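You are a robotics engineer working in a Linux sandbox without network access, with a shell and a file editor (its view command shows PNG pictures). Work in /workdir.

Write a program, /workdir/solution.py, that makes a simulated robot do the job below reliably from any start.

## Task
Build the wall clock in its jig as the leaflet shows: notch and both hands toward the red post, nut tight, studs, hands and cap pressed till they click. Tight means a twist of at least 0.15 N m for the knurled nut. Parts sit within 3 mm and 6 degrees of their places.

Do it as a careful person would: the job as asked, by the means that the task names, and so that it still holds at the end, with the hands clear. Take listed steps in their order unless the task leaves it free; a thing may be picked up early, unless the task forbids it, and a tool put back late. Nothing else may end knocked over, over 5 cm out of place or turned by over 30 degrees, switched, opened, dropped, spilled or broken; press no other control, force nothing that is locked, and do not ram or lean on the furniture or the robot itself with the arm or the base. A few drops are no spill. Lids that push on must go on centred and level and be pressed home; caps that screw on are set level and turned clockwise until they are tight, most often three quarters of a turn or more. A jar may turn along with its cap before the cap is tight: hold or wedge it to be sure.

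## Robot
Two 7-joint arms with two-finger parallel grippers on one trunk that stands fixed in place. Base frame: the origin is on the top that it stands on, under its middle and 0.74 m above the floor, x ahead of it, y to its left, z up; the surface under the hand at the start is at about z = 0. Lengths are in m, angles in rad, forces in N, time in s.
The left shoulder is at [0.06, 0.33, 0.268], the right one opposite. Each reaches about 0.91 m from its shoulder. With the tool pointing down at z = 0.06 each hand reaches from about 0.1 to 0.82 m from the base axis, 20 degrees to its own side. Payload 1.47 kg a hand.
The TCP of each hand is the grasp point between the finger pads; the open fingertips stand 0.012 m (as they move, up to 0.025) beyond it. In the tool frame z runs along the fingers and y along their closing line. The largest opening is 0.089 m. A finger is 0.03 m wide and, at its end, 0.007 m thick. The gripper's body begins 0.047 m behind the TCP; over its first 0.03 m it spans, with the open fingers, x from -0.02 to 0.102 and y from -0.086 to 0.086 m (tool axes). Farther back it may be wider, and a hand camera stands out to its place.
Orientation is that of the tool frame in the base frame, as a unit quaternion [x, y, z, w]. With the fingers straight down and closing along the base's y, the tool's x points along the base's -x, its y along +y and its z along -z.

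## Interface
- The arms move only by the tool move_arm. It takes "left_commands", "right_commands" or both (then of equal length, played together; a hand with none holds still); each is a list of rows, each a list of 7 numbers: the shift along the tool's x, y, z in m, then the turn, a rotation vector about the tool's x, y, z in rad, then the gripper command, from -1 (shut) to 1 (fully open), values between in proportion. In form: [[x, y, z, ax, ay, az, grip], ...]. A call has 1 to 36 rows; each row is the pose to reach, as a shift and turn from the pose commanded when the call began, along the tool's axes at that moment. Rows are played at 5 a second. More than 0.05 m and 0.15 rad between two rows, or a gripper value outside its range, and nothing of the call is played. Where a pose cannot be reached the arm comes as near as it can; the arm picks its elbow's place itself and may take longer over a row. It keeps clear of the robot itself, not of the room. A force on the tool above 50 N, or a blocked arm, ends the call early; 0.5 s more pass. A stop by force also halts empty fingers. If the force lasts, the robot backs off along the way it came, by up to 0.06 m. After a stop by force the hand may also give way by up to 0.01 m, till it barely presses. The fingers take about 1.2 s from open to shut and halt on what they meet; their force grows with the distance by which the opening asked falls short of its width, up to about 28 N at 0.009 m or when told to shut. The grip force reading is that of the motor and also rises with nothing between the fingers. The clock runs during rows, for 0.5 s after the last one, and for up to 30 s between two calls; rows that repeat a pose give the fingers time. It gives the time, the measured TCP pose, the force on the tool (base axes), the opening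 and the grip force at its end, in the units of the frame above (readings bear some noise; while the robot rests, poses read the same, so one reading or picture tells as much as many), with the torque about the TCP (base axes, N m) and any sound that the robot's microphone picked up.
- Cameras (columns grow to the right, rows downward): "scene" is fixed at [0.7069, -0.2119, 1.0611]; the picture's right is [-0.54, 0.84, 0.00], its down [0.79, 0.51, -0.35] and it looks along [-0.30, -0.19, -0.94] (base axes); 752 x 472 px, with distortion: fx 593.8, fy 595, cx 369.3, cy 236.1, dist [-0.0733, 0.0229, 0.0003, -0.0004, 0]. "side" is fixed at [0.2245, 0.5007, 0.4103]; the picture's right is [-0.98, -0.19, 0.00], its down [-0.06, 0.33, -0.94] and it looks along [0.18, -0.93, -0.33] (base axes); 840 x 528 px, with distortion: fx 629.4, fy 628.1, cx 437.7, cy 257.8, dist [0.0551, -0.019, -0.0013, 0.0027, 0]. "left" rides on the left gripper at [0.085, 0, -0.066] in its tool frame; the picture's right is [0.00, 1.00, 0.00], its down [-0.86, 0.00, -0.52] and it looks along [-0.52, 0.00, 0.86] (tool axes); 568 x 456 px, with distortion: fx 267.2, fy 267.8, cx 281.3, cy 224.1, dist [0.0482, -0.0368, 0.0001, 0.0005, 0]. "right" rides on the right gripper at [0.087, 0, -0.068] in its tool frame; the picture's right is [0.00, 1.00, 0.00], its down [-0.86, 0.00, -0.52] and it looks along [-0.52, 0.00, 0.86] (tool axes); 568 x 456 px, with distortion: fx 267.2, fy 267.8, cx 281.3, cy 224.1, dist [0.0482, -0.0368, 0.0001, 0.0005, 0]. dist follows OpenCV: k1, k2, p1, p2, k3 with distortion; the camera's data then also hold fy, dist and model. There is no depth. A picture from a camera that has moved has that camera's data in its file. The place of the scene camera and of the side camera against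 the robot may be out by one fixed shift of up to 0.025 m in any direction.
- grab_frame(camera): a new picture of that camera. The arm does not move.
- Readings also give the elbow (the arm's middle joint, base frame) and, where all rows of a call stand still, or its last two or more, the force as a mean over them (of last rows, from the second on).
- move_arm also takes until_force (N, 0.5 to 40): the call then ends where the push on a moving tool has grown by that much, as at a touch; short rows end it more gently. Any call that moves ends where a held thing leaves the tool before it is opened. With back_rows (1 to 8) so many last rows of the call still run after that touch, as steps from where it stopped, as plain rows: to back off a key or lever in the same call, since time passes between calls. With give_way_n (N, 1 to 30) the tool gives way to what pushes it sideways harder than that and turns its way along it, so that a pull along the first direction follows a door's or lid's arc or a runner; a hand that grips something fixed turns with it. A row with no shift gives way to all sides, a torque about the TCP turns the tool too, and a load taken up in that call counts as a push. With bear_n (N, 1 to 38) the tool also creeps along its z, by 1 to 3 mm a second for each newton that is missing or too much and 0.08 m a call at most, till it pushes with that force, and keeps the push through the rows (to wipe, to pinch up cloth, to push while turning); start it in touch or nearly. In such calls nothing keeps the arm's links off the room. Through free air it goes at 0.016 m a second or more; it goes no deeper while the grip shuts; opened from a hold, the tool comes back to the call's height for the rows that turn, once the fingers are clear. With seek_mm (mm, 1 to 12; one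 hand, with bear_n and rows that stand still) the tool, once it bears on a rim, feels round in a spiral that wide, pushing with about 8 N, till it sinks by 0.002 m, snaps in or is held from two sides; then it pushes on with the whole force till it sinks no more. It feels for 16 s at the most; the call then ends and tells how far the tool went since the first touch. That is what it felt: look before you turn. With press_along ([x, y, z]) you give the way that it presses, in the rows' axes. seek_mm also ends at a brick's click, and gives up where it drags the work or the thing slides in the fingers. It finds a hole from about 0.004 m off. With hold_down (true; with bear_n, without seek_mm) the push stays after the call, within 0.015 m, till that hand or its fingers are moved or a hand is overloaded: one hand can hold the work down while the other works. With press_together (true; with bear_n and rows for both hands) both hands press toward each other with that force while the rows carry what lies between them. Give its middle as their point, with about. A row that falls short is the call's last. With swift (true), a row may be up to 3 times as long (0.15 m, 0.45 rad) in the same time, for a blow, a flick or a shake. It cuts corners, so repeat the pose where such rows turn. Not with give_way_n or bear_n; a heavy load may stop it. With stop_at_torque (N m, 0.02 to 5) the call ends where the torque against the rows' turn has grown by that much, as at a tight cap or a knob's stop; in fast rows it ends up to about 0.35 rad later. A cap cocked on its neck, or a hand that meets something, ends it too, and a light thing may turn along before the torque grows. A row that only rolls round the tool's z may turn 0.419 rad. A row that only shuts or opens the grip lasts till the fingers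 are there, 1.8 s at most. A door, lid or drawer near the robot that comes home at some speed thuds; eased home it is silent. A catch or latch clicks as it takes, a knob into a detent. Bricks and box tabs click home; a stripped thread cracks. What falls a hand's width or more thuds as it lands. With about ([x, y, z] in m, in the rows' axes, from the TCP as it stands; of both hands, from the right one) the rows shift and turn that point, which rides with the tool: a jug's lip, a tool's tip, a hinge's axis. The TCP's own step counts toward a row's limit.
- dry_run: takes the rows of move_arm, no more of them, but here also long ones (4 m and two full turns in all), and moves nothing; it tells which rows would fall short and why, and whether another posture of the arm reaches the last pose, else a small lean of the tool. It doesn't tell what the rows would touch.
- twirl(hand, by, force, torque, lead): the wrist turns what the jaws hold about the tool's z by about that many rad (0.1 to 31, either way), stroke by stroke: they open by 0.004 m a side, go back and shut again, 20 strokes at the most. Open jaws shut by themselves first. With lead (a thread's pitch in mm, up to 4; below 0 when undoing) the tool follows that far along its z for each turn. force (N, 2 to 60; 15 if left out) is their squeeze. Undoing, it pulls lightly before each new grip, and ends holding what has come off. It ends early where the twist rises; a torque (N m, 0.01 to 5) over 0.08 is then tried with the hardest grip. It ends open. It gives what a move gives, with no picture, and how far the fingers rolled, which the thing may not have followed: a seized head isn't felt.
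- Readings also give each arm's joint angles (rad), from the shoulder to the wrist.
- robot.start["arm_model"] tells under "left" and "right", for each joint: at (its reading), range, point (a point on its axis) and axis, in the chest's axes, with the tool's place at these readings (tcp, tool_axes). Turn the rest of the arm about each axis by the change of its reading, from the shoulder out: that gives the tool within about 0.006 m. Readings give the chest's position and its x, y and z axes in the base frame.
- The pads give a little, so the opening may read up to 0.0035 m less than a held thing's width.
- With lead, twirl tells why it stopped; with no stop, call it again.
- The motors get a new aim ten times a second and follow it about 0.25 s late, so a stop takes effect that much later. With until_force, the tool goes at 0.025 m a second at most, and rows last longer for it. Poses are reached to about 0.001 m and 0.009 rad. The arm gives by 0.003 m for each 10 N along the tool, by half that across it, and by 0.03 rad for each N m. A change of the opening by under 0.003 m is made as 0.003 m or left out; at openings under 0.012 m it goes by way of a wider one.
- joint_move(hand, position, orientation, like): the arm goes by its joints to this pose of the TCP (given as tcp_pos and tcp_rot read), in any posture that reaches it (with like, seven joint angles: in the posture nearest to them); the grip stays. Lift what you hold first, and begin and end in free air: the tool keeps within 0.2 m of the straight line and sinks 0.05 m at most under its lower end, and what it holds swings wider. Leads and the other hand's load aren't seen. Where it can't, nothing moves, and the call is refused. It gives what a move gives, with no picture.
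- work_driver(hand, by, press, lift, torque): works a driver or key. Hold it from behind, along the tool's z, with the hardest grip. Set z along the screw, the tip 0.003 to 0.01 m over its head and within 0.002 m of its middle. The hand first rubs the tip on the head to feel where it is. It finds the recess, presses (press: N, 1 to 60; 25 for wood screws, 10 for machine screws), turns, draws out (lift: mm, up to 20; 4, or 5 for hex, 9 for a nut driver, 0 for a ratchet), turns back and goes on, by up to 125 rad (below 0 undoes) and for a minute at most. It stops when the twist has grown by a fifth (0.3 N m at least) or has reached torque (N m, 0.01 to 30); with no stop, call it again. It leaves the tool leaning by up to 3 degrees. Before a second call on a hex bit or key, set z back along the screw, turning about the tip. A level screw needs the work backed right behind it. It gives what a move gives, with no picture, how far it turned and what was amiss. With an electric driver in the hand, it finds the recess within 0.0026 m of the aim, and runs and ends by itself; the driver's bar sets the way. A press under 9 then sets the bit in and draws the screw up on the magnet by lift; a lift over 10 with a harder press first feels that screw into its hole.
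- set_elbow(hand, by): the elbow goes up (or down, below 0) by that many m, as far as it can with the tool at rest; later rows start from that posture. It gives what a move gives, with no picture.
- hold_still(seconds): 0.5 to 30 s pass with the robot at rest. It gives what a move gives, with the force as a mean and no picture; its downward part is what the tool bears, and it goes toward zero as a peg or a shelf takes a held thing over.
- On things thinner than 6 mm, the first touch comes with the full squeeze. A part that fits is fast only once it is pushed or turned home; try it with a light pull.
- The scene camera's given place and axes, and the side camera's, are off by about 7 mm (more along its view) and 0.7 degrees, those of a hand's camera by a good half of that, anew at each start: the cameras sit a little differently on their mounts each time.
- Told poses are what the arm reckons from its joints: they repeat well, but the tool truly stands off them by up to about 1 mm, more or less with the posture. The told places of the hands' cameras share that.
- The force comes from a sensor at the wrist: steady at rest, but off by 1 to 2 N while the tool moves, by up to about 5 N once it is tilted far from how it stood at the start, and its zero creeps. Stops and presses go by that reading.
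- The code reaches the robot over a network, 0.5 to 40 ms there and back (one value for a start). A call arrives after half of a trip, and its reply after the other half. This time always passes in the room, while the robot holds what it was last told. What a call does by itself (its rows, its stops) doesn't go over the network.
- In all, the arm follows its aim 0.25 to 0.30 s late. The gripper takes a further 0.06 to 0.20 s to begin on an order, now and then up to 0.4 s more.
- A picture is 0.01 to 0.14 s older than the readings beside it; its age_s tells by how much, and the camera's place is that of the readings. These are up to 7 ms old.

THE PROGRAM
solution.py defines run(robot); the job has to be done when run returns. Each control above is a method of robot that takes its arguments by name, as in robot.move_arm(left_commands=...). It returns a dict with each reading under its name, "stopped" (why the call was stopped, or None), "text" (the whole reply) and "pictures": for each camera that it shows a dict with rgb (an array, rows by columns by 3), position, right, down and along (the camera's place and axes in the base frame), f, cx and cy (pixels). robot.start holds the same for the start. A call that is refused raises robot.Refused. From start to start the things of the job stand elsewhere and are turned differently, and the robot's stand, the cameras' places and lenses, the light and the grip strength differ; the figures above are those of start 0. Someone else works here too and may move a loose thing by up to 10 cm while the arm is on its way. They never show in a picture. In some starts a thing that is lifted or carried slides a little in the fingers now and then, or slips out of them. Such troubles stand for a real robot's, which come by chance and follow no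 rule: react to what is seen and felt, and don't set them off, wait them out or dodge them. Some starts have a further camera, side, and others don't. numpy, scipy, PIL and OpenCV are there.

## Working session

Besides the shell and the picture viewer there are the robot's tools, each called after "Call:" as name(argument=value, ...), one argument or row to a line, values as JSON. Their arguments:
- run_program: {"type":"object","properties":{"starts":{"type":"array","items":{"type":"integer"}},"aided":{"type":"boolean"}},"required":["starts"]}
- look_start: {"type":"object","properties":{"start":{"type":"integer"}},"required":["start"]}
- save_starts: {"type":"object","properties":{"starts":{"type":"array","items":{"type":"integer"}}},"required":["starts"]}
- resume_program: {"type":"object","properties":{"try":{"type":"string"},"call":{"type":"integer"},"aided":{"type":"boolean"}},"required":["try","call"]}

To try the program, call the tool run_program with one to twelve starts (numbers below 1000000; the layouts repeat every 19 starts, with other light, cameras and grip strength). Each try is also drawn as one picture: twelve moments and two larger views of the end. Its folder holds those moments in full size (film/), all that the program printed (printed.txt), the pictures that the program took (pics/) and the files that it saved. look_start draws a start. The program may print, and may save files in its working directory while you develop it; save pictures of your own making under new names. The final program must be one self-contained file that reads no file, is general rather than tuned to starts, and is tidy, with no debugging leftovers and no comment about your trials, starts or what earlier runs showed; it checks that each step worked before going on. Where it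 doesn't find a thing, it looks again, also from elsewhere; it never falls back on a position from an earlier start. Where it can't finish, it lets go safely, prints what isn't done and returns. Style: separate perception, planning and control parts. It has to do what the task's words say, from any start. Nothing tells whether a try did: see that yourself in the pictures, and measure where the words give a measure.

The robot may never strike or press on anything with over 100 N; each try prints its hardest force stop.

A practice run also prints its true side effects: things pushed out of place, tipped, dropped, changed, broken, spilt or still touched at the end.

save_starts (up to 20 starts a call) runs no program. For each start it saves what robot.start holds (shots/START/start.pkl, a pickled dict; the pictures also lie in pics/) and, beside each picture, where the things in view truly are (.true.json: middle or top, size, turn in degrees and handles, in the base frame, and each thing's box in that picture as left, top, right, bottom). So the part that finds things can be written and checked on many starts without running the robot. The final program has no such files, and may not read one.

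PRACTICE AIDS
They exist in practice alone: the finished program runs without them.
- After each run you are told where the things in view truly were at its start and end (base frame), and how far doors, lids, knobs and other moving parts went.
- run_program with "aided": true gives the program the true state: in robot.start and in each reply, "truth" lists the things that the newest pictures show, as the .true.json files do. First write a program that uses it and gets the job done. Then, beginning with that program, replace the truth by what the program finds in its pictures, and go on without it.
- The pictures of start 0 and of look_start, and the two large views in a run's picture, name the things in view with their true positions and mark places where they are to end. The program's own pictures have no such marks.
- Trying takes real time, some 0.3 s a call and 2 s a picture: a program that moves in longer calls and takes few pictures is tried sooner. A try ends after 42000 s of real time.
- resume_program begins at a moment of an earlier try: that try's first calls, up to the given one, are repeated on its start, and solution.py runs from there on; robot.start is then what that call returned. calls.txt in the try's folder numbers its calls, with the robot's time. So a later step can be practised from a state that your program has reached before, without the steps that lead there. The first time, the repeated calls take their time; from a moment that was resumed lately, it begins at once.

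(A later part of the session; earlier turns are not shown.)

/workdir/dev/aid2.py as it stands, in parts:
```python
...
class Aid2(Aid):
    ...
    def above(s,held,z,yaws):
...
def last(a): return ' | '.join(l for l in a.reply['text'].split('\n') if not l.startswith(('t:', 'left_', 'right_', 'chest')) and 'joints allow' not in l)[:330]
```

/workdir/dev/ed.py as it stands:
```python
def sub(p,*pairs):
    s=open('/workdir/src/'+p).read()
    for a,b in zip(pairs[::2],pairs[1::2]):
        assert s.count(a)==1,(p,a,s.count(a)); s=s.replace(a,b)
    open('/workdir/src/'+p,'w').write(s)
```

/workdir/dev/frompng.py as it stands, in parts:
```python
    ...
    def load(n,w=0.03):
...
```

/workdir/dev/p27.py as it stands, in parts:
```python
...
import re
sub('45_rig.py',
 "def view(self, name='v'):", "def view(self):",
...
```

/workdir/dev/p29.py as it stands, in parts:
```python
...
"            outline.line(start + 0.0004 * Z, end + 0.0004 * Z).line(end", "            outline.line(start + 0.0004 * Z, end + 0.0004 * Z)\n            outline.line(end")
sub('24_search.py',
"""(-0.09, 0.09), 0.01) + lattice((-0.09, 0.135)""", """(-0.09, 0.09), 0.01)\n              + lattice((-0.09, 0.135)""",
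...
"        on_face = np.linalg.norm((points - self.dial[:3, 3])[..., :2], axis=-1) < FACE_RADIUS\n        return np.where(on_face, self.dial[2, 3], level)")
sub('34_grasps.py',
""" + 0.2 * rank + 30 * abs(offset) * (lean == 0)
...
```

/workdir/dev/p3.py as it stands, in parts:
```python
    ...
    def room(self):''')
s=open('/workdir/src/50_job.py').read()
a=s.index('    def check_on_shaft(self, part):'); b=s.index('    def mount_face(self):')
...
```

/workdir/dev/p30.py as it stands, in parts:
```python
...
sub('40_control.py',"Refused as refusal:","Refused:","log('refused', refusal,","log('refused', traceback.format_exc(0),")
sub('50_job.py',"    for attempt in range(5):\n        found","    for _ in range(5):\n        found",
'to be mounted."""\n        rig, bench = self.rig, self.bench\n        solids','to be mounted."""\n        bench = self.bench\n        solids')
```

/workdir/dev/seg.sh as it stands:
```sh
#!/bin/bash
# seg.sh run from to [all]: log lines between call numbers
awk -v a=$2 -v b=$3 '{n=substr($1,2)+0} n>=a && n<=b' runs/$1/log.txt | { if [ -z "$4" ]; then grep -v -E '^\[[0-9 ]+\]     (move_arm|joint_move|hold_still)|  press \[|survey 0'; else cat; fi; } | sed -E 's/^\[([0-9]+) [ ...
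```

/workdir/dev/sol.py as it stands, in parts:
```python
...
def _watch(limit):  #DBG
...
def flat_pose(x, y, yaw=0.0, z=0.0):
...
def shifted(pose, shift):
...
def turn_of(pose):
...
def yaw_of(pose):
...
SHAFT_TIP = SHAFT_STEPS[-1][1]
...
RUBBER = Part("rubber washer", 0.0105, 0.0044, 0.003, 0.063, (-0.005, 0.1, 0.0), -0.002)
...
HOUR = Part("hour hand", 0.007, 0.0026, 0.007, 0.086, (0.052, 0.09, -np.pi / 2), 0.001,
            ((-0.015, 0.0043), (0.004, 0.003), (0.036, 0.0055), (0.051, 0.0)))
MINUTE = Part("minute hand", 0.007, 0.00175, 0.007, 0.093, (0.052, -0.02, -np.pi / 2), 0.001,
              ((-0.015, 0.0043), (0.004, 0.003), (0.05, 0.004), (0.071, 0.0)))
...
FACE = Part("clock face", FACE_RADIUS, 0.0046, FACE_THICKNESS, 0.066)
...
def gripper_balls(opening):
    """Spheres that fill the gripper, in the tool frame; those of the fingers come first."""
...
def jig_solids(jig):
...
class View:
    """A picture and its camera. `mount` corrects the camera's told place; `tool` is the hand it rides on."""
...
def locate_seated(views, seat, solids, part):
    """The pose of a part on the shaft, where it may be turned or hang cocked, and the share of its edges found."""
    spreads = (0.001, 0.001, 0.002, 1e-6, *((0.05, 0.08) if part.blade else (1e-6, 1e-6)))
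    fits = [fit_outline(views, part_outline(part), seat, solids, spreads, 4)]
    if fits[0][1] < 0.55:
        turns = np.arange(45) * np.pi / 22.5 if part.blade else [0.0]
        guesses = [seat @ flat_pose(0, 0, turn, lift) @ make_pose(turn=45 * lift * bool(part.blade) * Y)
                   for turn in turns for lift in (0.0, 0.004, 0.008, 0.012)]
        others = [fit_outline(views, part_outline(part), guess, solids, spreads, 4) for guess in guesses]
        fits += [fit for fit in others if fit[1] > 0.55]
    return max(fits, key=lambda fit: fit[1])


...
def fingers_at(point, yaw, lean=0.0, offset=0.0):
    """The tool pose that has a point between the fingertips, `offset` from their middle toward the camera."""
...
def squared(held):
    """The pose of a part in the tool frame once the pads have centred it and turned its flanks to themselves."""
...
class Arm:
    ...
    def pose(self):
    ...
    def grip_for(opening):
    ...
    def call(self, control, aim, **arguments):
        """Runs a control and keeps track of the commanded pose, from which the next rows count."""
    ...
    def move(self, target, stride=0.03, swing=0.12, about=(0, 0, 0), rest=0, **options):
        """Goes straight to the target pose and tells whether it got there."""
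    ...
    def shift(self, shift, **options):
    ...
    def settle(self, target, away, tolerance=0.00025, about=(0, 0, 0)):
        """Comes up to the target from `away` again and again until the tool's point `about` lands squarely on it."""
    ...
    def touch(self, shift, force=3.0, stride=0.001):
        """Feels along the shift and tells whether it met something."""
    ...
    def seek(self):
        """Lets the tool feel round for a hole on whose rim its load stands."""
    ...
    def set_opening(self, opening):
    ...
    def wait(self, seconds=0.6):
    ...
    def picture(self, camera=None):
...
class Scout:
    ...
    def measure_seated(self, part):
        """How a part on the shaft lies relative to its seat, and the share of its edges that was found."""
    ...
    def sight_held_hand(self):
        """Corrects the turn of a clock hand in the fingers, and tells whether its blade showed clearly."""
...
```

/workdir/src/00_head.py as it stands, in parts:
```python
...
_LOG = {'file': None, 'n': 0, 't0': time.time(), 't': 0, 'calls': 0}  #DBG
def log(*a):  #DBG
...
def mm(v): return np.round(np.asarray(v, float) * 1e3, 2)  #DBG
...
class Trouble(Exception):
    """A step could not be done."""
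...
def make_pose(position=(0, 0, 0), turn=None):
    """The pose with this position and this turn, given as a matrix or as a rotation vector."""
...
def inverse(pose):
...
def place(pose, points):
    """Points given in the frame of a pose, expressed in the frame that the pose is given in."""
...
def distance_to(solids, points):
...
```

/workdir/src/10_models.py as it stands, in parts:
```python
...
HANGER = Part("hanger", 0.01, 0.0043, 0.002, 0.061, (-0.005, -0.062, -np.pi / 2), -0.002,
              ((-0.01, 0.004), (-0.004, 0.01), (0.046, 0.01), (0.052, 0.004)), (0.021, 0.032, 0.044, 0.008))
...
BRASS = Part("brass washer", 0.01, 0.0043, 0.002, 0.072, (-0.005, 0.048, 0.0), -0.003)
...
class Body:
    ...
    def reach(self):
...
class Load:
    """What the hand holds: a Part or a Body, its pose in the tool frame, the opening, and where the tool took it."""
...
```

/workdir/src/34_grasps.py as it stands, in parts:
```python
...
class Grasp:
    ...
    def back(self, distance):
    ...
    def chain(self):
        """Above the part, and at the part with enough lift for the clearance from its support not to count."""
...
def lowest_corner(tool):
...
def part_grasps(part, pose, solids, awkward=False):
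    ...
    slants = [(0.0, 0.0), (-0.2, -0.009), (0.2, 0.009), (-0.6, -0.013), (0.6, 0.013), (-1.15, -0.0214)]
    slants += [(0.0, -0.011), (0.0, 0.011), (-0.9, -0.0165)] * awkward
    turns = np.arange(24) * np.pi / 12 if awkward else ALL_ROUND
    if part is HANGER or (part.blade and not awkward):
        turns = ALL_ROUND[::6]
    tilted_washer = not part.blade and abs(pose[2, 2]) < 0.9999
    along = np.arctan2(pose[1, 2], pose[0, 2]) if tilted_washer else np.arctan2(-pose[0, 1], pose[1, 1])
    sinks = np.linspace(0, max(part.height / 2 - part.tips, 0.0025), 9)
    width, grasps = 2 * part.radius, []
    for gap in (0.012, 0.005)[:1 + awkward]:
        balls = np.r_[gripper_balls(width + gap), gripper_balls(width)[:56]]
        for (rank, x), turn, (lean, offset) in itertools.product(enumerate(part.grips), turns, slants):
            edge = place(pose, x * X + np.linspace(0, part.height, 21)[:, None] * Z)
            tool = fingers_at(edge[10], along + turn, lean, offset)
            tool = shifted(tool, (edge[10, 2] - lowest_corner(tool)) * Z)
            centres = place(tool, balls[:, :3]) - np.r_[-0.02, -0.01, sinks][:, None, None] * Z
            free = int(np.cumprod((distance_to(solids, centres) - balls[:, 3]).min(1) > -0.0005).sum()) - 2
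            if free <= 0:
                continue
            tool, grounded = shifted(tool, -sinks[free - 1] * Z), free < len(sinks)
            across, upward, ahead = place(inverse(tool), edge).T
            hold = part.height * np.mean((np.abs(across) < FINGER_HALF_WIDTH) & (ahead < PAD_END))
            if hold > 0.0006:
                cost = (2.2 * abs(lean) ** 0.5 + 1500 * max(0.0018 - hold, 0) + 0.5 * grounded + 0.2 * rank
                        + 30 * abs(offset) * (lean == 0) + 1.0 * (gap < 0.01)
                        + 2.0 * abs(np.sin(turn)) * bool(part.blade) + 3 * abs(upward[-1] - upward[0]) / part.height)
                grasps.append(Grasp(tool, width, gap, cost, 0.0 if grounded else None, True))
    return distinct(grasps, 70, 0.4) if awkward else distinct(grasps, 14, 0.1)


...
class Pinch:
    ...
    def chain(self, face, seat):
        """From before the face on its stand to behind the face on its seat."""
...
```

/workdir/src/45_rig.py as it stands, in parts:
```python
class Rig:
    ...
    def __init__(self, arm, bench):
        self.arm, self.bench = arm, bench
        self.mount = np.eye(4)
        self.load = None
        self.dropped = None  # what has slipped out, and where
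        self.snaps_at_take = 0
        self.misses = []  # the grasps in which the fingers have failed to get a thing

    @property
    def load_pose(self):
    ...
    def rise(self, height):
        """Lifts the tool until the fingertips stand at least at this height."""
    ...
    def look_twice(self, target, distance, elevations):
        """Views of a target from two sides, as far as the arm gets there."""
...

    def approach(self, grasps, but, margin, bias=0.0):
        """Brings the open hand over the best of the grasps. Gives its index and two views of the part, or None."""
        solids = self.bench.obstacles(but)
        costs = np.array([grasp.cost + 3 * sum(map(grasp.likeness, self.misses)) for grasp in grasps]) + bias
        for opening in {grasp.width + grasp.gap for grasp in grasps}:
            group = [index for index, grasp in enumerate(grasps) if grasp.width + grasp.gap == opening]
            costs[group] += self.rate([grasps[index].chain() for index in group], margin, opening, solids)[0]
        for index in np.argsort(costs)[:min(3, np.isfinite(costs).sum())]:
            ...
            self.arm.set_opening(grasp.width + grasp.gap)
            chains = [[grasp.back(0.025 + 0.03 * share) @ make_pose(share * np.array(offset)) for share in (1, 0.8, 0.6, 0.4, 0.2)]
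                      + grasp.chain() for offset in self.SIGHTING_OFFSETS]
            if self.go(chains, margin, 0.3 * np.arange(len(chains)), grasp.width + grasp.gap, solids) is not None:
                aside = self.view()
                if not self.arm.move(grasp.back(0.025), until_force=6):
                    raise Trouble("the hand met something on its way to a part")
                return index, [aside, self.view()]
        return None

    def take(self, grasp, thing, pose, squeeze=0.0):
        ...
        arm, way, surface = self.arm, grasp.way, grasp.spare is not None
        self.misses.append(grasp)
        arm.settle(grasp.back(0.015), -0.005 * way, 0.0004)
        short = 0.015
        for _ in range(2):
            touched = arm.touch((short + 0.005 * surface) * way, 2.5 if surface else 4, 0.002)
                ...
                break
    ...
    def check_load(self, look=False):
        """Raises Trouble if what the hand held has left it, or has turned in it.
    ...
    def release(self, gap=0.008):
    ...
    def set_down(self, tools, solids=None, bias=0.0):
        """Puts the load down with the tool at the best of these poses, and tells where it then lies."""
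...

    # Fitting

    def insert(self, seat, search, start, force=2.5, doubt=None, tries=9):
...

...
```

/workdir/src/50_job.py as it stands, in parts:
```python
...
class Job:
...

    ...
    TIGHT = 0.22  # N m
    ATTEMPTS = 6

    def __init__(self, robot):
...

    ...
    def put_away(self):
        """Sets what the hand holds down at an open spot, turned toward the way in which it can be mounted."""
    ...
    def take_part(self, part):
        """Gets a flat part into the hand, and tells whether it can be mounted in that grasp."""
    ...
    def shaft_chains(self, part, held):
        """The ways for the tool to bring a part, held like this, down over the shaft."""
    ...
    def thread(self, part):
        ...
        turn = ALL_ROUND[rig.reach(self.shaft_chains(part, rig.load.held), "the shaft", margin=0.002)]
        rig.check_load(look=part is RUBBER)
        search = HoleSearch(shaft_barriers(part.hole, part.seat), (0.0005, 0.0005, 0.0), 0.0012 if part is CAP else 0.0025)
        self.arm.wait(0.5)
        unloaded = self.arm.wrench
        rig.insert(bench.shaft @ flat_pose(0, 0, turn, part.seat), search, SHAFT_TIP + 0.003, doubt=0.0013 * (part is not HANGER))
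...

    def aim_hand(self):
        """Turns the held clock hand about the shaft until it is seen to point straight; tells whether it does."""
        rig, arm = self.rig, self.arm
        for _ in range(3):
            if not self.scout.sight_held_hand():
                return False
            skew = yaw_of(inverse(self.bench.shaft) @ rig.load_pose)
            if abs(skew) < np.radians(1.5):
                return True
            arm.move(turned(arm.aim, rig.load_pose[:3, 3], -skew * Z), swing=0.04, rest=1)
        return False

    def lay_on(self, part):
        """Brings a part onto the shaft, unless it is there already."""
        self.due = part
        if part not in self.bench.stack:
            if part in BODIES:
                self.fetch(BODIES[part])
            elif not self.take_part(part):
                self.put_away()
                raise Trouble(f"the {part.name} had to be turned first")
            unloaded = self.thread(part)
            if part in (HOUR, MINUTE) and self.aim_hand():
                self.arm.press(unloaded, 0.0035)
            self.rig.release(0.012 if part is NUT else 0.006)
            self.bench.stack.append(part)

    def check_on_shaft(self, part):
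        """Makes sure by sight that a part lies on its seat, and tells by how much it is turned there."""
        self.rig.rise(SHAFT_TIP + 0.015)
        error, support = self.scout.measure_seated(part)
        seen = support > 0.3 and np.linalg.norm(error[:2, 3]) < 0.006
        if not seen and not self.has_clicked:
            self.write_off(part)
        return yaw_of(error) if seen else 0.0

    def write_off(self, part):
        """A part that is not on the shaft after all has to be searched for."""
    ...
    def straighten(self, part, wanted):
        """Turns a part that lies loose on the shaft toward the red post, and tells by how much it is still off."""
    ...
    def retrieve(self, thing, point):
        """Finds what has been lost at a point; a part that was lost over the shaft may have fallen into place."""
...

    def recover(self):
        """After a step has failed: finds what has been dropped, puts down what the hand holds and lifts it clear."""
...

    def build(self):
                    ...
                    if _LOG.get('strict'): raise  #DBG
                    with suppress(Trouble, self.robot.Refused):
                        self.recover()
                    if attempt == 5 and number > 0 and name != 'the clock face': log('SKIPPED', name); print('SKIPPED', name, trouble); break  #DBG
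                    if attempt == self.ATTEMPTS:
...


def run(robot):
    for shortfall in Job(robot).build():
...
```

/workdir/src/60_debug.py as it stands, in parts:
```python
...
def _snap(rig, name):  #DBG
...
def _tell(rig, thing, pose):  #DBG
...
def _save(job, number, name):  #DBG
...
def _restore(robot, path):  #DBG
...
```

```bash
cd /workdir/dev && cat > p31.py <<'EOF'
from ed import sub
sub('45_rig.py',
'''        self.misses = []  # the grasps in which the fingers have failed to get a thing
''','''        self.misses = []  # the grasps in which the fingers have failed to get a thing
        self.berth = 0.006  # the room that the hand leaves when it comes up to a part from the side
''',
'''    def approach(self, grasps, but, margin, bias=0.0):
''','''    def sighting_ways(self, grasp, solids):
        """The straight ways to above a grasp from where the camera sees its part differently; the last is from above."""
        balls = gripper_balls(grasp.width + grasp.gap)
        ways = [[grasp.back(0.025 + 0.03 * share) @ make_pose(share * np.array(offset)) for share in (1, 0.8, 0.6, 0.4, 0.2)]
                for offset in self.SIGHTING_OFFSETS]
        rooms = [min((distance_to(solids, place(tool, balls[:, :3])) - balls[:, 3]).min() for tool in way) for way in ways]
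        return [way for way, room in zip(ways[:-1], rooms) if room > self.berth] + ways[-1:]

    def approach(self, grasps, but, margin, bias=0.0):
''',
'''            chains = [[grasp.back(0.025 + 0.03 * share) @ make_pose(share * np.array(offset)) for share in (1, 0.8, 0.6, 0.4, 0.2)]
                      + grasp.chain() for offset in self.SIGHTING_OFFSETS]
''','''            chains = [way + grasp.chain() for way in self.sighting_ways(grasp, solids)]
            log('sighting ways', len(chains))  #DBG
''',
'''                    raise Trouble("the hand met something on its way to a part")
''','''                    self.misses.append(grasp)
                    self.berth += 0.005
                    raise Trouble("the hand met something on its way to a part")
''',
'''    # Fitting
''','''    def let_go(self):
        """The last resort: lowers the load onto whatever lies below it and opens the fingers there."""
        self.arm.touch(-lowest_corner(self.arm.aim) * Z, stride=0.005)
        self.release()
        self.arm.move(self.arm.aim @ make_pose(-0.04 * Z))

    # Fitting
''')
sub('34_grasps.py',
'''                        + 2.0 * abs(np.sin(turn)) * bool(part.blade) + 3 * abs(upward[-1] - upward[0]) / part.height)
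''','''                        + skew_cost * abs(np.sin(turn)) + 3 * abs(upward[-1] - upward[0]) / part.height)
''',
'''    width, grasps = 2 * part.radius, []
    for gap in (0.012''','''    skew_cost = (2 if pose[2, 2] > 0 else 12) * bool(part.blade)  # rolled about its blade, a hand ends up on its side
    width, grasps = 2 * part.radius, []
    for gap in (0.012''')
s=open('/workdir/src/50_job.py').read()
a=s.index('    def recover(self):'); b=s.index('def run(robot):')
s=s[:a]+'''    def empty_hand(self):
        """Sets down what the hand holds: a flat part goes back to where it lay if it can, the rest to an open spot."""
        rig = self.rig
        for attempt in range(4):
            rig.rise(SHAFT_TIP + 0.025)
            if rig.load is None:
                return
            thing = rig.load.thing
            with suppress(Trouble):
                if thing is FACE:
                    rig.set_down([rig.load.origin])
                elif isinstance(thing, Body) or attempt > 0:
                    self.put_away()
                else:
                    self.bench.waiting[thing] = rig.set_down([rig.load.origin])
        if rig.load is not None:
            raise Trouble(f"the {rig.load.thing.name} could not be set down")

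    def recover(self):
        """After a step has failed: puts down what the hand holds, lifts it clear and finds what has been dropped."""
        rig = self.rig
        self.empty_hand()
        if rig.dropped is not None:
            (thing, point), rig.dropped = rig.dropped, None
            log('DROPPED', thing.name, 'at', mm(place(inverse(self.bench.jig), point)))  #DBG
            self.arm.wait(2); self.arm.set_opening(0.03); rig.look_twice(point * (1, 1, 0) + 0.04 * Z, 0.24, (1.35, 1.1)); _tell(rig, thing, make_pose(point))  #DBG
            self.retrieve(thing, point)

    def stand_clear(self):
        """Leaves the hand empty and well above the clock."""
        with suppress(Trouble):
            self.empty_hand()
        if self.rig.load is not None:
            self.rig.let_go()
        self.rig.rise(0.2)

    def persist(self, step):
        """Tries a step until it works. If it never does, tells what went wrong last."""
        reason = None
        for _ in range(self.ATTEMPTS):
            try:
                if reason is not None and self.rig is not None:
                    self.recover()
                step()
                return None
            except Exception as trouble:  # whatever went wrong, the hand has to let go safely
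                log('TROUBLE', trouble, '' if isinstance(trouble, Trouble) else traceback.format_exc())  #DBG
                if _LOG.get('strict'): raise  #DBG
                reason = str(trouble)
        return reason

    def build(self):
        """Does the steps in turn, and tells what is not done."""
        steps = self.steps()
        for number, (name, step) in enumerate(steps):
            if not _LOG.get('from', 0) <= number <= _LOG.get('to', 99): continue  #DBG
            _save(self, number, name)  #DBG
            reason = self.persist(step)
            if reason is not None:
                self.faults += [f"{name}: {reason}"] + [later for later, _ in steps[number + 1:]]
                break
        if self.rig is not None:
            self.stand_clear()
        return self.faults


'''+s[b:]
open('/workdir/src/50_job.py','w').write(s)
sub('50_job.py',
'''    ATTEMPTS = 6
''','''    ATTEMPTS = 7
''',
'''        rig.check_load(look=part is RUBBER)
''','''        rig.check_load(look=part is RUBBER)
        if part in (HOUR, MINUTE):
            self.scout.sight_held_hand()
''',
'''            if part in (HOUR, MINUTE) and self.aim_hand():
''','''            if part in (HOUR, MINUTE) and not self.has_clicked and self.aim_hand():
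''')
EOF
python3 p31.py; cd ..; cat src/60_debug.py; cat dev/r.py 2>/dev/null | head -30; cat dev/build.py; ls dev/e*.py | tail -5; grep -n "class Trouble" -A8 src/00_head.py
```

```text
def _caller():  #DBG
    return next(f.name for f in traceback.extract_stack()[::-1] if f.name not in ('_caller', 'view', 'look_at', 'look_twice'))  #DBG
def _snap(rig, name):  #DBG
    a = rig.arm; r = a.grabbed; cam = next(iter(r['pictures'])); _LOG['truth'] = r.get('truth')  #DBG
    ld = rig.load  #DBG
    pickle.dump({'pic': dict(r['pictures'][cam]), 'tool': a.pose if cam == a.side else None, 'tool_': a.pose, 'w': a.opening, 'truth': r.get('truth'), 'q': a.posture, 'mount': rig.mount if cam == a.side else np.eye(4), 'jig': rig.bench.jig, 'shaft': rig.bench.shaft, 'load': ld and (ld.thing.name, ld.held)}, open('%04d_%s.pkl' % (_LOG['calls'], name), 'wb'))  #DBG
_NAMES = {'hanger': ('steel hanger', (.021, 0, .001)), 'rubber washer': ('rubber washer', (0, 0, .0015)), 'brass washer': ('brass washer', (0, 0, .001)), 'nut': ('knurled nut', (0, 0, .0045)), 'hour hand': ('short hour hand', (.018, 0, .0035)), 'minute hand': ('long minute hand', (.028, 0, .0035)), 'cap': ('white cap', (0, 0, .0055)), 'stud': ('hour stud', (0, 0, .002)), 'face': ('poured clock face', (0, 0, -.003)), 'clock face': ('poured clock face', (0, 0, .003))}  #DBG
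def _tell(rig, thing, pose):  #DBG
    name, off = _NAMES[getattr(thing, 'name', thing)]; c = place(pose, off)  #DBG
    ts = [t for t in _LOG.get('truth') or [] if t['name'] == name]  #DBG
    if not ts: return log('    TRUTH', name, 'not shown') if _LOG.get('truth') is not None else None  #DBG
    t = min(ts, key=lambda t: np.linalg.norm(t['centre'] - c)); d = np.array(t['centre']) - c  #DBG
    log('    TRUTH', name, 'minus expected: tool', mm(d @ rig.arm.pose[:3, :3]).round(1), 'jig', mm(d @ rig.bench.jig[:3, :3]).round(1), 'yaw', round(np.degrees(wrap(np.radians(t['yaw'] + 90) - yaw_of(pose)))), 'tilt', t['tilt'], round(np.degrees(np.arccos(np.clip(pose[2, 2], -1, 1)))), t['foot_top_z'])  #DBG
def _watch_over(job):  #DBG
    def hook(a):  #DBG
        if a is not job.arm: return  #DBG
        c, r = a.kinematics.balls(a.posture, np.zeros((0, 4))); b = job.bench; s = b.room() + b.things()  #DBG
        g = np.array([x.distance(c[0]) - r for x in s]); i, j = np.unravel_index(g.argmin(), g.shape)  #DBG
        if g.min() < 0.004: log('LINK CLOSE', mm(g.min()), 'solid', i, 'ball', j, a.posture)  #DBG
    def peek(name):  #DBG
        job.arm.picture('scene' if job.rig.load and job.rig.load.thing is FACE else None); _snap(job.rig, name)  #DBG
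        if job.rig.load: _tell(job.rig, job.rig.load.thing, job.rig.load_pose)  #DBG
    _LOG['hook'] = hook; _LOG['peek'] = peek  #DBG
def _save(job, number, name):  #DBG
    log('STEP', number, name)  #DBG
    names = {id(v): k for k, v in globals().items() if isinstance(v, (Part, Body)) or (isinstance(v, type) and v.__module__ == Job.__module__)}  #DBG
    names[id(job.robot)] = 'robot'  #DBG
    class P(pickle.Pickler):  #DBG
        def persistent_id(s, o): return names.get(id(o))  #DBG
    if job.arm is None: return  #DBG
    reply = job.arm.reply; job.arm.grabbed = None; job.arm.reply = {k: v for k, v in reply.items() if k != 'pictures'}  #DBG
    with open('state_%02d.pk' % number, 'wb') as f: P(f).dump((job, number, _LOG['calls']))  #DBG
def _restore(robot, path):  #DBG
    class U(pickle.Unpickler):  #DBG
        def persistent_load(s, k): return robot if k == 'robot' else globals()[k]  #DBG
    job, _LOG['from'], _LOG['calls'] = U(open(path, 'rb')).load(); _watch_over(job); job.arm.kinematics.__dict__.pop('link_balls', None); job.arm.planner = Planner(job.arm.kinematics); job.bench.__dict__.setdefault('surprises', [])  #DBG
    job.__dict__.setdefault('due', None); job.__dict__.setdefault('faults', []); job.rig.__dict__.setdefault('misses', [])  #DBG
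    return job  #DBG
def run(robot):  #DBG
    _watch(6000)  #DBG
    try:  #DBG
        job = _restore(robot, RESUME) if 'RESUME' in globals() else Job(robot)  #DBG
        for shortfall in job.build(): print('Not done:', shortfall); log('NOT DONE', shortfall)  #DBG
        log('END'); job.arm.picture('scene'); _snap(job.rig, 'end')  #DBG
    except BaseException: log(traceback.format_exc()); print('EXC')  #DBG
RESUME='/workdir/runs/031_start3/state_09.pk'
import sys, glob, re
args=sys.argv[1:]
final='final' in args
extra=[a for a in args if a.endswith('.py')]
text=''.join(open(f).read() for f in sorted(glob.glob('/workdir/src/*.py')))
for e in extra: text+='\n'+open(e).read()
if final:
    text=''.join(l for l in text.splitlines(True) if '#DBG' not in l).rstrip()+'\n'
    open('/tmp/unwrapped.py','w').write(text)
    from wrap import wrap; text=wrap(text)
open('/workdir/solution.py' if 'lib' not in args else '/workdir/dev/sol.py','w').write(text)
if not extra and not final: open('/workdir/dev/sol.py','w').write(text)
compile(text,'solution','exec')
dev/e6.py
dev/e7.py
dev/e8.py
dev/e9.py
dev/ed.py
37:class Trouble(Exception):
38-    """A step could not be done."""
39-    def __init__(self, *a): log('RAISED', *a); super().__init__(*a)  #DBG
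40-
41-
42-def unit(vector):
43-    vector = np.asarray(vector, float)
44-    return vector / np.linalg.norm(vector, axis=-1, keepdims=True)
45-
```

```bash
cd /workdir/dev && cat > p32.py <<'EOF'
from ed import sub
sub('50_job.py',
'''        with suppress(Trouble):
            self.empty_hand()
''','''        with suppress(Trouble, self.robot.Refused):
            self.empty_hand()
''',
'''        self.rig.rise(SHAFT_TIP + 0.015)
        error, support = self.scout.measure_seated(part)
        seen = support > 0.3 and np.linalg.norm(error[:2, 3]) < 0.006
        if not seen and not self.has_clicked:
            self.write_off(part)
        return yaw_of(error) if seen else 0.0
''','''        for _ in range(3):
            self.rig.rise(SHAFT_TIP + 0.015)
            error, support = self.scout.measure_seated(part)
            if support < 0.3 or np.linalg.norm(error[:2, 3]) > 0.006:
                if self.has_clicked:
                    return 0.0
                self.write_off(part)
            if error[2, 3] < 0.006 or part not in (HANGER, RUBBER, BRASS):
                return yaw_of(error)
            self.push_down(part, yaw_of(error))
        raise Trouble(f"the {part.name} is stuck on the thread")

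    def push_down(self, part, turn):
        """Pushes a part that hangs cocked on the thread down to its seat, with a finger on either side of the shaft."""
        arm, seat = self.arm, self.bench.seat(part)
        top = seat[:3, 3] + (part.height + 0.003) * Z
        tools = [fingers_at(top, yaw_of(seat) + turn + yaw) for yaw in (0, np.pi)]
        arm.set_opening(0.012)
        tool = tools[self.rig.reach([[shifted(tool, 0.055 * Z)] for tool in tools], f"the {part.name}")]
        arm.settle(shifted(tool, 0.043 * Z), 0.005 * Z, 0.0004)
        touched = arm.touch(-0.043 * Z, 3, 0.0015)  #DBG
        log('push', touched, mm(arm.pose[2, 3] - tool[2, 3]))  #DBG
        if 'peek' in _LOG: _LOG['peek']('push')  #DBG
        if arm.pose[2, 3] > tool[2, 3] + 0.004:
            arm.seek()
            log('push seek', mm((arm.pose - tool)[:3, 3]))  #DBG
''')
sub('60_debug.py',"job.rig.__dict__.setdefault('misses', [])","job.rig.__dict__.setdefault('misses', []); job.rig.__dict__.setdefault('berth', .006)")
EOF
python3 p32.py; cat > e30.py <<'EOF'
RESUME='/workdir/runs/045_start106/state_03.pk'
OFFSETS=[(0.0015,0),(-0.0015,0),(0,0.0015),(0.001,-0.001),(-.001,.001)]
def run(robot):
    _watch(3000)
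    try:
        job=_restore(robot,RESUME); rig,arm,b=job.rig,job.arm,job.bench
        part=HANGER; job.take_part(part)
        rig.reach(job.shaft_chains(part, rig.load.held), "the shaft", margin=0.002)
        for k,off in enumerate(OFFSETS):
            arm.settle(b.shaft@flat_pose(0,0,0,.092)@inverse(rig.load.held),.004*Z)
            arm.settle(b.shaft@flat_pose(*off,0,.088)@inverse(rig.load.held),.003*Z)
            rig.release(.006); b.stack[:]=[part]
            log('TRIAL',off)
            try: log('RESULT',np.degrees(job.straighten(part,np.radians(2.5))))
            except Trouble: break
            if k==len(OFFSETS)-1: break
            seat=b.seat(part); hub=make_pose((part.grips[0],0,.002))
            tools=[seat@hub@fingers_at(np.zeros(3),yaw) for yaw in (0,np.pi)]
            hub=make_pose((0,0,.0005)); tools=[seat@hub@fingers_at(np.zeros(3),yaw) for yaw in (0,np.pi)]
            arm.set_opening(.028); t=tools[rig.reach([[shifted(t,.055*Z)] for t in tools],'x')]
            arm.settle(shifted(t,.025*Z),.005*Z,.0004); arm.touch(-.028*Z,stride=.002); arm.set_opening(0); arm.wait(.5)
            log('regrip',mm(arm.opening),mm(arm.pose[2,3]-t[2,3]))
            if arm.opening<.017: break
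            rig.load=Load(part,squared(inverse(arm.pose)@seat),arm.opening,arm.pose); arm.shift(.03*Z,stride=.003)
        job.arm.picture('scene'); _snap(rig,'end')
    except BaseException: log(traceback.format_exc()); print('EXC')
EOF
cd ..; python3 dev/build.py dev/e30.py; grep STEP runs/045_start106/log.txt | head -8; sed -n 40,70p src/10_models.py
```

```text
[0 0 0] STEP 0 finding the jig and the parts
[47 72 68] STEP 1 making room
[53 95 86] STEP 2 measuring the shaft
[59 103 92] STEP 3 the hanger
[96 150 134] STEP 4 the rubber washer
[134 195 178] STEP 5 the clock face
[165 246 222] STEP 6 the brass washer
[847 1107 1027] STEP 7 putting the nut on
    @property
    def middle(self):
        return np.array([np.mean([x for x, _ in self.blade]) if self.blade else 0.0, 0.0, self.height / 2])

    @property
    def corners(self):
        hub = [self.radius * heading(angle) + z * Z for angle in np.arange(12) * np.pi / 6 for z in (0, self.height)]
        return np.array(hub + [(x, side * y, z) for x, y in self.blade for side in (-1, 1) for z in (0, 0.002)])

    def underside(self, pose):
        return place(pose, self.corners)[:, 2].min()

    def margin(self, x, y):
        """About how far points in its plane lie outside its outline."""
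        margin = np.hypot(x, y) - self.radius
        if not self.blade:
            return margin
        xs, ys = zip(*self.blade)
        return np.minimum(margin, np.max([np.abs(y) - np.interp(x, xs, ys), xs[0] - x, x - xs[-1]], 0))


HANGER = Part("hanger", 0.01, 0.0043, 0.002, 0.061, (-0.005, -0.062, -np.pi / 2), -0.002,
              ((-0.01, 0.004), (-0.004, 0.01), (0.046, 0.01), (0.052, 0.004)), (0.021, 0.032, 0.044, 0.008))
RUBBER = Part("rubber washer", 0.0105, 0.0044, 0.003, 0.063, (-0.005, 0.1, 0.0), -0.002)
BRASS = Part("brass washer", 0.01, 0.0043, 0.002, 0.072, (-0.005, 0.048, 0.0), -0.003)
NUT = Part("nut", 0.0125, 0.004, 0.009, 0.074)
HOUR = Part("hour hand", 0.007, 0.0026, 0.007, 0.086, (0.052, 0.09, -np.pi / 2), 0.001,
            ((-0.015, 0.0043), (0.004, 0.003), (0.036, 0.0055), (0.051, 0.0)))
MINUTE = Part("minute hand", 0.007, 0.00175, 0.007, 0.093, (0.052, -0.02, -np.pi / 2), 0.001,
              ((-0.015, 0.0043), (0.004, 0.003), (0.05, 0.004), (0.071, 0.0)))
CAP = Part("cap", 0.0065, 0.0015, 0.011, 0.1)
```

Call:
resume_program(
  try="045_start106",
  call=59,
  aided=true,
)

```text
start 106: the program ran to its end; ended at 265 s after 107 calls; force stops 0; side effects: none; picture: runs/046_start106/film.png
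truly, at the start (base frame, m): steel hanger middle [0.139, 0.2, 0.023], turned 131.0 degrees; rubber washer middle [0.278, 0.319, 0.024], turned -139.0 degrees; poured clock face middle [0.587, 0.592, 0.043], turned -113.0 degrees; brass washer middle [0.239, 0.285, 0.023], turned -139.0 degrees; knurled nut middle [0.566, 0.334, 0.005], turned -67.0 degrees; hour stud middle [0.036, 0.135, 0.006], turned -98.0 degrees; hour stud middle [0.32, 0.063, 0.006], turned 173.0 degrees; hour stud middle [0.482, 0.204, 0.006], turned -30.0 degrees; hour stud middle [0.384, 0.212, 0.006], turned 172.0 degrees; short hour hand middle [0.295, 0.259, 0.026], turned 131.0 degrees; long minute hand middle [0.204, 0.18, 0.026], turned 131.0 degrees; white cap middle [0.288, 0.479, 0.006], turned 161.0 degrees; leaflet middle [0.574, 0.118, 0.133], turned -136.0 degrees; clock movement middle [0.428, 0.393, 0.075], turned -135.0 degrees; parts board middle [0.206, 0.25, 0.011], turned -139.0 degrees
truly, at the end (base frame, m): steel hanger middle [0.449, 0.383, 0.082], turned -115.0 degrees; rubber washer middle [0.278, 0.319, 0.024], turned -139.0 degrees; poured clock face middle [0.587, 0.592, 0.043], turned -113.0 degrees; brass washer middle [0.239, 0.285, 0.023], turned -139.0 degrees; knurled nut middle [0.566, 0.334, 0.005], turned -67.0 degrees; hour stud middle [0.036, 0.135, 0.006], turned -98.0 degrees; hour stud middle [0.32, 0.063, 0.006], turned 173.0 degrees; hour stud middle [0.482, 0.204, 0.006], turned -30.0 degrees; hour stud middle [0.384, 0.212, 0.006], turned 172.0 degrees; short hour hand middle [0.295, 0.259, 0.026], turned 131.0 degrees; long minute hand middle [0.204, 0.18, 0.026], turned 131.0 degrees; white cap middle [0.288, 0.479, 0.006], turned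 161.0 degrees; clock movement middle [0.431, 0.389, 0.081], turned -135.0 degrees; parts board middle [0.206, 0.25, 0.011], turned -139.0 degrees; leaflet middle [0.574, 0.118, 0.133], turned -136.0 degrees
```

```bash
cd /workdir && W=190 bash dev/seg.sh 046_start106 75 200 | grep -v "^[0-9]* shaft"
```

```text
75 take: touched False short -0.24
77 held [-21.83 -0.18 2.98] 20.2
86 TRIAL (0.001, 0)
95 seated hanger [ 0.24 0.2 21.78] [-0.043 35.856 -0.158 ] 0.983
95 TRUTH steel hanger tool [-4.9 1.6 -7. ] jig [-3.4 -0.8 8. ] yaw 0 tilt 36 0 [0.052, 0.089]
99 push True 22.22
101 push seek [-6.5 5.81 -3.38]
108 seated hanger [-0.37 -0.04 -0.2 ] [0. 0.505 0.751] 0.987
108 TRUTH steel hanger tool [ 0.3 0.3 -0.1] jig [-0.2 -0.4 0. ] yaw 1 tilt 0 0 [0.061, 0.063]
108 RESULT 0.751
116 regrip 27.4 -0.18
126 TRIAL (-0.001, 0)
133 seated hanger [ 5.41 -0.58 6.56] [ -0. -12.233 -1.976] 0.727
133 TRUTH steel hanger tool [ 1.1 -3.6 -12.6] jig [ 4.8 -2.5 12. ] yaw -4 tilt 17 0 [0.065, 0.084]
138 push True 5.12
140 push seek [1.41 0.15 4.42]
147 seated hanger [ 0.84 -0.64 5.36] [ 0. -12.292 0.862] 0.655
147 TRUTH steel hanger tool [ 1. -5. -11.6] jig [ 5.9 -1.7 11. ] yaw 0 tilt 14 0 [0.065, 0.081]
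147 RESULT 0.875
153 regrip 19.4 8.42
158 TRIAL (0, 0.001)
165 seated hanger [-1.08 0.9 5.72] [-0. 0.401 -2.932] 0.148
165 TRUTH steel hanger tool [-11.3 -2. -17.9] jig [-0.6 7.1 20. ] yaw 20 tilt 20 0 [0.07, 0.093]
165 RAISED the hanger does not lie on its seat
```

```bash
cd /workdir && W=420 bash dev/seg.sh 046_start106 97 102 all; python3 dev/pk.py a 3 0.8 runs/046_start106/0092*.pkl runs/046_start106/0095*.pkl runs/046_start106/0100_push.pkl
```

```text
97 joint_move p [428.1 393.5 146.3] F [-0.1 -0.2 0.2] w 11.9 
98 move_arm p [428.3 393.3 133.9] F [-0.1 -0.4 0.5] w 11.9 
99 move_arm {'until_force': 3} p [428.6 393.5 113.3] OFF [ -0.01 -0.71 -22.22] 0.002 F [ 0. -0.6 0.1] w 11.9 stopped in row 16 (left hand): touch
99 push True 22.22
101 move_arm {'bear_n': 5, 'seek_mm': 3, 'press_along': [-0.0, -1.224e-16, 1.0]} p [421.6 398.8 87.7] OFF [-8.71 0.5 25.6 ] 0.008 F [-1.3 -2.2 7.5] w 11.9 the left tool went since the first touch: [-0.006, 0.005, -0.001]
101 push seek [-6.5 5.81 -3.38]
102 move_arm p [420.9 398.7 142.6] OFF [-0.43 0.56 2.52] 0.003 F [0.2 0. 0.1] w 11.9 
```

View /workdir/view/a.png

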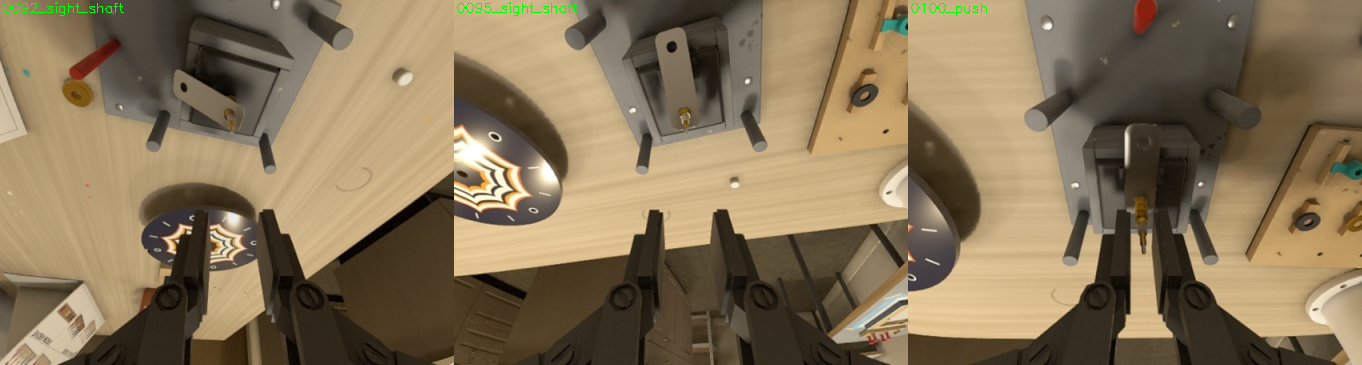

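```bash
cd /workdir/dev && cat > p33.py <<'EOF'
from ed import sub
sub('50_job.py',
'''        touched = arm.touch(-0.043 * Z, 3, 0.0015)  #DBG
        log('push', touched, mm(arm.pose[2, 3] - tool[2, 3]))  #DBG
        if 'peek' in _LOG: _LOG['peek']('push')  #DBG
        if arm.pose[2, 3] > tool[2, 3] + 0.004:
            arm.seek()
            log('push seek', mm((arm.pose - tool)[:3, 3]))  #DBG
''','''        for force in (4, 7, 10):
            arm.touch((tool - arm.aim)[2, 3] * Z, force, 0.0015)
            log('push', force, mm((arm.pose - tool)[:3, 3]))  #DBG
            if 'peek' in _LOG: _LOG['peek']('push')  #DBG
            if arm.pose[2, 3] < tool[2, 3] + 0.004:
                return
        arm.seek()
        log('push seek', mm((arm.pose - tool)[:3, 3]))  #DBG
''')
EOF
python3 p33.py; cat > e30.py <<'EOF'
RESUME='/workdir/runs/045_start106/state_03.pk'
def run(robot):
    _watch(3000)
    try:
        job=_restore(robot,RESUME); rig,arm,b=job.rig,job.arm,job.bench
        part=HANGER; job.take_part(part)
        rig.reach(job.shaft_chains(part, rig.load.held), "the shaft", margin=0.002)
        import glob
        off=[(0.0015,0),(0.0008,0.0013),(-0.0015,0),(0.001,-0.001)][len(glob.glob('/workdir/runs/04[7-9]_start106/log.txt'))]
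        arm.settle(b.shaft@flat_pose(0,0,0,.092)@inverse(rig.load.held),.004*Z)
        arm.settle(b.shaft@flat_pose(*off,0,.088)@inverse(rig.load.held),.003*Z)
        rig.release(.006); b.stack[:]=[part]
        log('TRIAL',off)
        log('RESULT',np.degrees(job.straighten(part,np.radians(2.5))))
    except BaseException: log(traceback.format_exc()); print('EXC')
EOF
cd ..; python3 dev/build.py dev/e30.py
```

```text
(no output)
```

Call:
resume_program(
  try="045_start106",
  call=59,
  aided=true,
)

```text
start 106: the program ran to its end; ended at 146 s after 39 calls; force stops 0; side effects: none; picture: runs/047_start106/film.png
truly, at the start (base frame, m): steel hanger middle [0.139, 0.2, 0.023], turned 131.0 degrees; rubber washer middle [0.278, 0.319, 0.024], turned -139.0 degrees; poured clock face middle [0.587, 0.592, 0.043], turned -113.0 degrees; brass washer middle [0.239, 0.285, 0.023], turned -139.0 degrees; knurled nut middle [0.566, 0.334, 0.005], turned -67.0 degrees; hour stud middle [0.036, 0.135, 0.006], turned -98.0 degrees; hour stud middle [0.32, 0.063, 0.006], turned 173.0 degrees; hour stud middle [0.482, 0.204, 0.006], turned -30.0 degrees; hour stud middle [0.384, 0.212, 0.006], turned 172.0 degrees; short hour hand middle [0.295, 0.259, 0.026], turned 131.0 degrees; long minute hand middle [0.204, 0.18, 0.026], turned 131.0 degrees; white cap middle [0.288, 0.479, 0.006], turned 161.0 degrees; leaflet middle [0.574, 0.118, 0.133], turned -136.0 degrees; clock movement middle [0.428, 0.393, 0.075], turned -135.0 degrees; parts board middle [0.206, 0.25, 0.011], turned -139.0 degrees
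truly, at the end (base frame, m): steel hanger middle [0.442, 0.378, 0.062], turned -135.0 degrees; rubber washer middle [0.278, 0.319, 0.024], turned -139.0 degrees; poured clock face middle [0.587, 0.592, 0.043], turned -113.0 degrees; brass washer middle [0.239, 0.285, 0.023], turned -139.0 degrees; knurled nut middle [0.566, 0.334, 0.005], turned -67.0 degrees; hour stud middle [0.036, 0.135, 0.006], turned -98.0 degrees; hour stud middle [0.32, 0.063, 0.006], turned 173.0 degrees; hour stud middle [0.482, 0.204, 0.006], turned -30.0 degrees; hour stud middle [0.384, 0.212, 0.006], turned 172.0 degrees; short hour hand middle [0.295, 0.259, 0.026], turned 131.0 degrees; long minute hand middle [0.204, 0.18, 0.026], turned 131.0 degrees; white cap middle [0.288, 0.479, 0.006], turned 161.0 degrees; clock movement middle [0.427, 0.393, 0.075], turned -135.0 degrees; parts board middle [0.206, 0.25, 0.011], turned -139.0 degrees; leaflet middle [0.574, 0.118, 0.133], turned -136.0 degrees
```

Call:
resume_program(
  try="045_start106",
  call=59,
  aided=true,
)

```text
start 106: the program ran to its end; ended at 168 s after 56 calls; force stops 0; side effects: none; picture: runs/048_start106/film.png
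truly, at the start (base frame, m): steel hanger middle [0.139, 0.2, 0.023], turned 131.0 degrees; rubber washer middle [0.278, 0.319, 0.024], turned -139.0 degrees; poured clock face middle [0.587, 0.592, 0.043], turned -113.0 degrees; brass washer middle [0.239, 0.285, 0.023], turned -139.0 degrees; knurled nut middle [0.566, 0.334, 0.005], turned -67.0 degrees; hour stud middle [0.036, 0.135, 0.006], turned -98.0 degrees; hour stud middle [0.32, 0.063, 0.006], turned 173.0 degrees; hour stud middle [0.482, 0.204, 0.006], turned -30.0 degrees; hour stud middle [0.384, 0.212, 0.006], turned 172.0 degrees; short hour hand middle [0.295, 0.259, 0.026], turned 131.0 degrees; long minute hand middle [0.204, 0.18, 0.026], turned 131.0 degrees; white cap middle [0.288, 0.479, 0.006], turned 161.0 degrees; leaflet middle [0.574, 0.118, 0.133], turned -136.0 degrees; clock movement middle [0.428, 0.393, 0.075], turned -135.0 degrees; parts board middle [0.206, 0.25, 0.011], turned -139.0 degrees
truly, at the end (base frame, m): steel hanger middle [0.442, 0.378, 0.062], turned -135.0 degrees; rubber washer middle [0.278, 0.319, 0.024], turned -139.0 degrees; poured clock face middle [0.587, 0.592, 0.043], turned -113.0 degrees; brass washer middle [0.239, 0.285, 0.023], turned -139.0 degrees; knurled nut middle [0.566, 0.334, 0.005], turned -67.0 degrees; hour stud middle [0.036, 0.135, 0.006], turned -98.0 degrees; hour stud middle [0.32, 0.063, 0.006], turned 173.0 degrees; hour stud middle [0.482, 0.204, 0.006], turned -30.0 degrees; hour stud middle [0.384, 0.212, 0.006], turned 172.0 degrees; short hour hand middle [0.295, 0.259, 0.026], turned 131.0 degrees; long minute hand middle [0.204, 0.18, 0.026], turned 131.0 degrees; white cap middle [0.288, 0.479, 0.006], turned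 161.0 degrees; clock movement middle [0.428, 0.392, 0.075], turned -135.0 degrees; parts board middle [0.206, 0.25, 0.011], turned -139.0 degrees; leaflet middle [0.574, 0.118, 0.133], turned -136.0 degrees
```

```bash
cd /workdir && for r in 047 048; do W=190 bash dev/seg.sh ${r}_start106 80 200 | grep -v "^[0-9]* shaft"; done
```

```text
89 TRIAL (0.000, 0.001)
98 seated hanger [0.16 0.12 0.04] [0. 0.664 0.148 ] 0.958
98 TRUTH steel hanger tool [ 0.6 1.4 -0.1] jig [ 0.3 -1.5 0. ] yaw 0 tilt 0 0 [0.061, 0.063]
98 RESULT 0.148
94 TRIAL (-0.001, 0)
103 seated hanger [-2.16 0.45 7.98] [ 0. 14.125 -1.283] 0.629
103 TRUTH steel hanger tool [-2.8 1.4 -4.5] jig [-1.9 -0.9 5. ] yaw -1 tilt 24 0 [0.054, 0.08]
107 push 4 [-0. -0.13 0.22]
115 seated hanger [-0.31 -0.24 -0.18] [0. 0.822 0.235] 0.971
115 TRUTH steel hanger tool [ 0.8 0.8 -0.2] jig [-0.4 -1. 0. ] yaw 0 tilt 0 0 [0.061, 0.063]
115 RESULT 0.235
```

```bash
cd /workdir/dev && cat > p34.py <<'EOF'
from ed import sub
sub('50_job.py',
'''            if error[2, 3] < 0.006 or part not in (HANGER, RUBBER, BRASS):
''','''            if place(error, -0.02 * X)[2] < 0.006 or part not in (HANGER, RUBBER, BRASS):
''')
sub('24_search.py',
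'''    if fits[0][1] < 0.55:
        turns''','''    if fits[0][1] < (0.8 if part is HANGER else 0.55):
        turns''')
EOF
python3 p34.py; python3 build.py lib; cat > t78.py <<'EOF'
import sol,pickle,glob,time
from sol import *
for pat in ('048_start106/010[03]_sight*','046_start106/009[25]_sight*','047_start106/009[58]_sight*'):
    ds=[pickle.load(open(f,'rb')) for f in sorted(glob.glob('/workdir/runs/'+pat))]
    vs=[View(d['pic'],d['mount'],d['tool'],d['w']) for d in ds]; sh=ds[0]['shaft']; seat=shifted(sh,HANGER.seat*Z)
    t=time.time(); p,s=locate_seated(vs,seat,jig_solids(sh)[3:4],HANGER); e=inverse(seat)@p
    print(len(vs),mm(e[:3,3]),np.degrees(turn_of(e)),s,time.time()-t)
EOF
python3 t78.py; sed -i 's/off=\[.*/off=(0.0015,0)/' e30.py; cd ..; python3 dev/build.py dev/e30.py
```

```text
2 [-1.17  0.27 10.9 ] [ 0.     19.0852 -0.9333] 0.8436213991769548 0.01703667640686035
2 [ 0.5   0.14 21.78] [-0.0435 35.8575 -0.1573] 0.979253112033195 2.5716748237609863
2 [-0.42  0.72  0.05] [0.    0.679 0.158] 0.9588477366255144 0.015290498733520508
```

Call:
resume_program(
  try="045_start106",
  call=59,
  aided=true,
)

```text
start 106: the program ran to its end; ended at 144 s after 36 calls; force stops 0; side effects: none; picture: runs/049_start106/film.png
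truly, at the start (base frame, m): steel hanger middle [0.139, 0.2, 0.023], turned 131.0 degrees; rubber washer middle [0.278, 0.319, 0.024], turned -139.0 degrees; poured clock face middle [0.587, 0.592, 0.043], turned -113.0 degrees; brass washer middle [0.239, 0.285, 0.023], turned -139.0 degrees; knurled nut middle [0.566, 0.334, 0.005], turned -67.0 degrees; hour stud middle [0.036, 0.135, 0.006], turned -98.0 degrees; hour stud middle [0.32, 0.063, 0.006], turned 173.0 degrees; hour stud middle [0.482, 0.204, 0.006], turned -30.0 degrees; hour stud middle [0.384, 0.212, 0.006], turned 172.0 degrees; short hour hand middle [0.295, 0.259, 0.026], turned 131.0 degrees; long minute hand middle [0.204, 0.18, 0.026], turned 131.0 degrees; white cap middle [0.288, 0.479, 0.006], turned 161.0 degrees; leaflet middle [0.574, 0.118, 0.133], turned -136.0 degrees; clock movement middle [0.428, 0.393, 0.075], turned -135.0 degrees; parts board middle [0.206, 0.25, 0.011], turned -139.0 degrees
truly, at the end (base frame, m): steel hanger middle [0.442, 0.377, 0.062], turned -136.0 degrees; rubber washer middle [0.278, 0.319, 0.024], turned -139.0 degrees; poured clock face middle [0.587, 0.592, 0.043], turned -113.0 degrees; brass washer middle [0.239, 0.285, 0.023], turned -139.0 degrees; knurled nut middle [0.566, 0.334, 0.005], turned -67.0 degrees; hour stud middle [0.036, 0.135, 0.006], turned -98.0 degrees; hour stud middle [0.32, 0.063, 0.006], turned 173.0 degrees; hour stud middle [0.482, 0.204, 0.006], turned -30.0 degrees; hour stud middle [0.384, 0.212, 0.006], turned 172.0 degrees; short hour hand middle [0.295, 0.259, 0.026], turned 131.0 degrees; long minute hand middle [0.204, 0.18, 0.026], turned 131.0 degrees; white cap middle [0.288, 0.479, 0.006], turned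 161.0 degrees; clock movement middle [0.428, 0.392, 0.075], turned -135.0 degrees; parts board middle [0.206, 0.25, 0.011], turned -139.0 degrees; leaflet middle [0.574, 0.118, 0.133], turned -136.0 degrees
```

```bash
cd /workdir && for r in 049; do W=190 bash dev/seg.sh ${r}_start106 80 200 | grep -v "^[0-9]* shaft"; done
```

```text
86 TRIAL (0.001, 0)
95 seated hanger [ 0.2 -0.18 0.45] [ 0. 0.330 -0.894] 0.954
95 TRUTH steel hanger tool [ 0.5 1.5 -0.1] jig [ 0.1 -1.6 0. ] yaw -1 tilt 0 0 [0.061, 0.063]
95 RESULT -0.894
```

```bash
cd /workdir/dev && cat > e31.py <<'EOF'
RESUME='/workdir/runs/045_start106/state_03.pk'
def run(robot):
    _watch(3000)
    try:
        job=_restore(robot,RESUME); rig,arm,b=job.rig,job.arm,job.bench
        arm.call('hold_still',None,seconds=.5); arm.grip=arm.grip_for(arm.opening)
        b.stack[:]=[HANGER]; del b.waiting[HANGER]
        log('RESULT',np.degrees(job.straighten(HANGER,np.radians(2.5))))
    except BaseException: log(traceback.format_exc()); print('EXC')
EOF
cd ..; python3 dev/build.py dev/e31.py; sed -n 84,90p runs/046_start106/calls.txt; head -3 runs/046_start106/calls.txt
```

```text
84 130.1 s move_arm
85 131.3 s move_arm
86 132.6 s move_arm
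87 133.6 s move_arm
88 135.6 s joint_move
89 137.3 s joint_move
90 138.2 s joint_move
1 3.1 s joint_move
2 5.1 s joint_move
3 6.7 s move_arm
```

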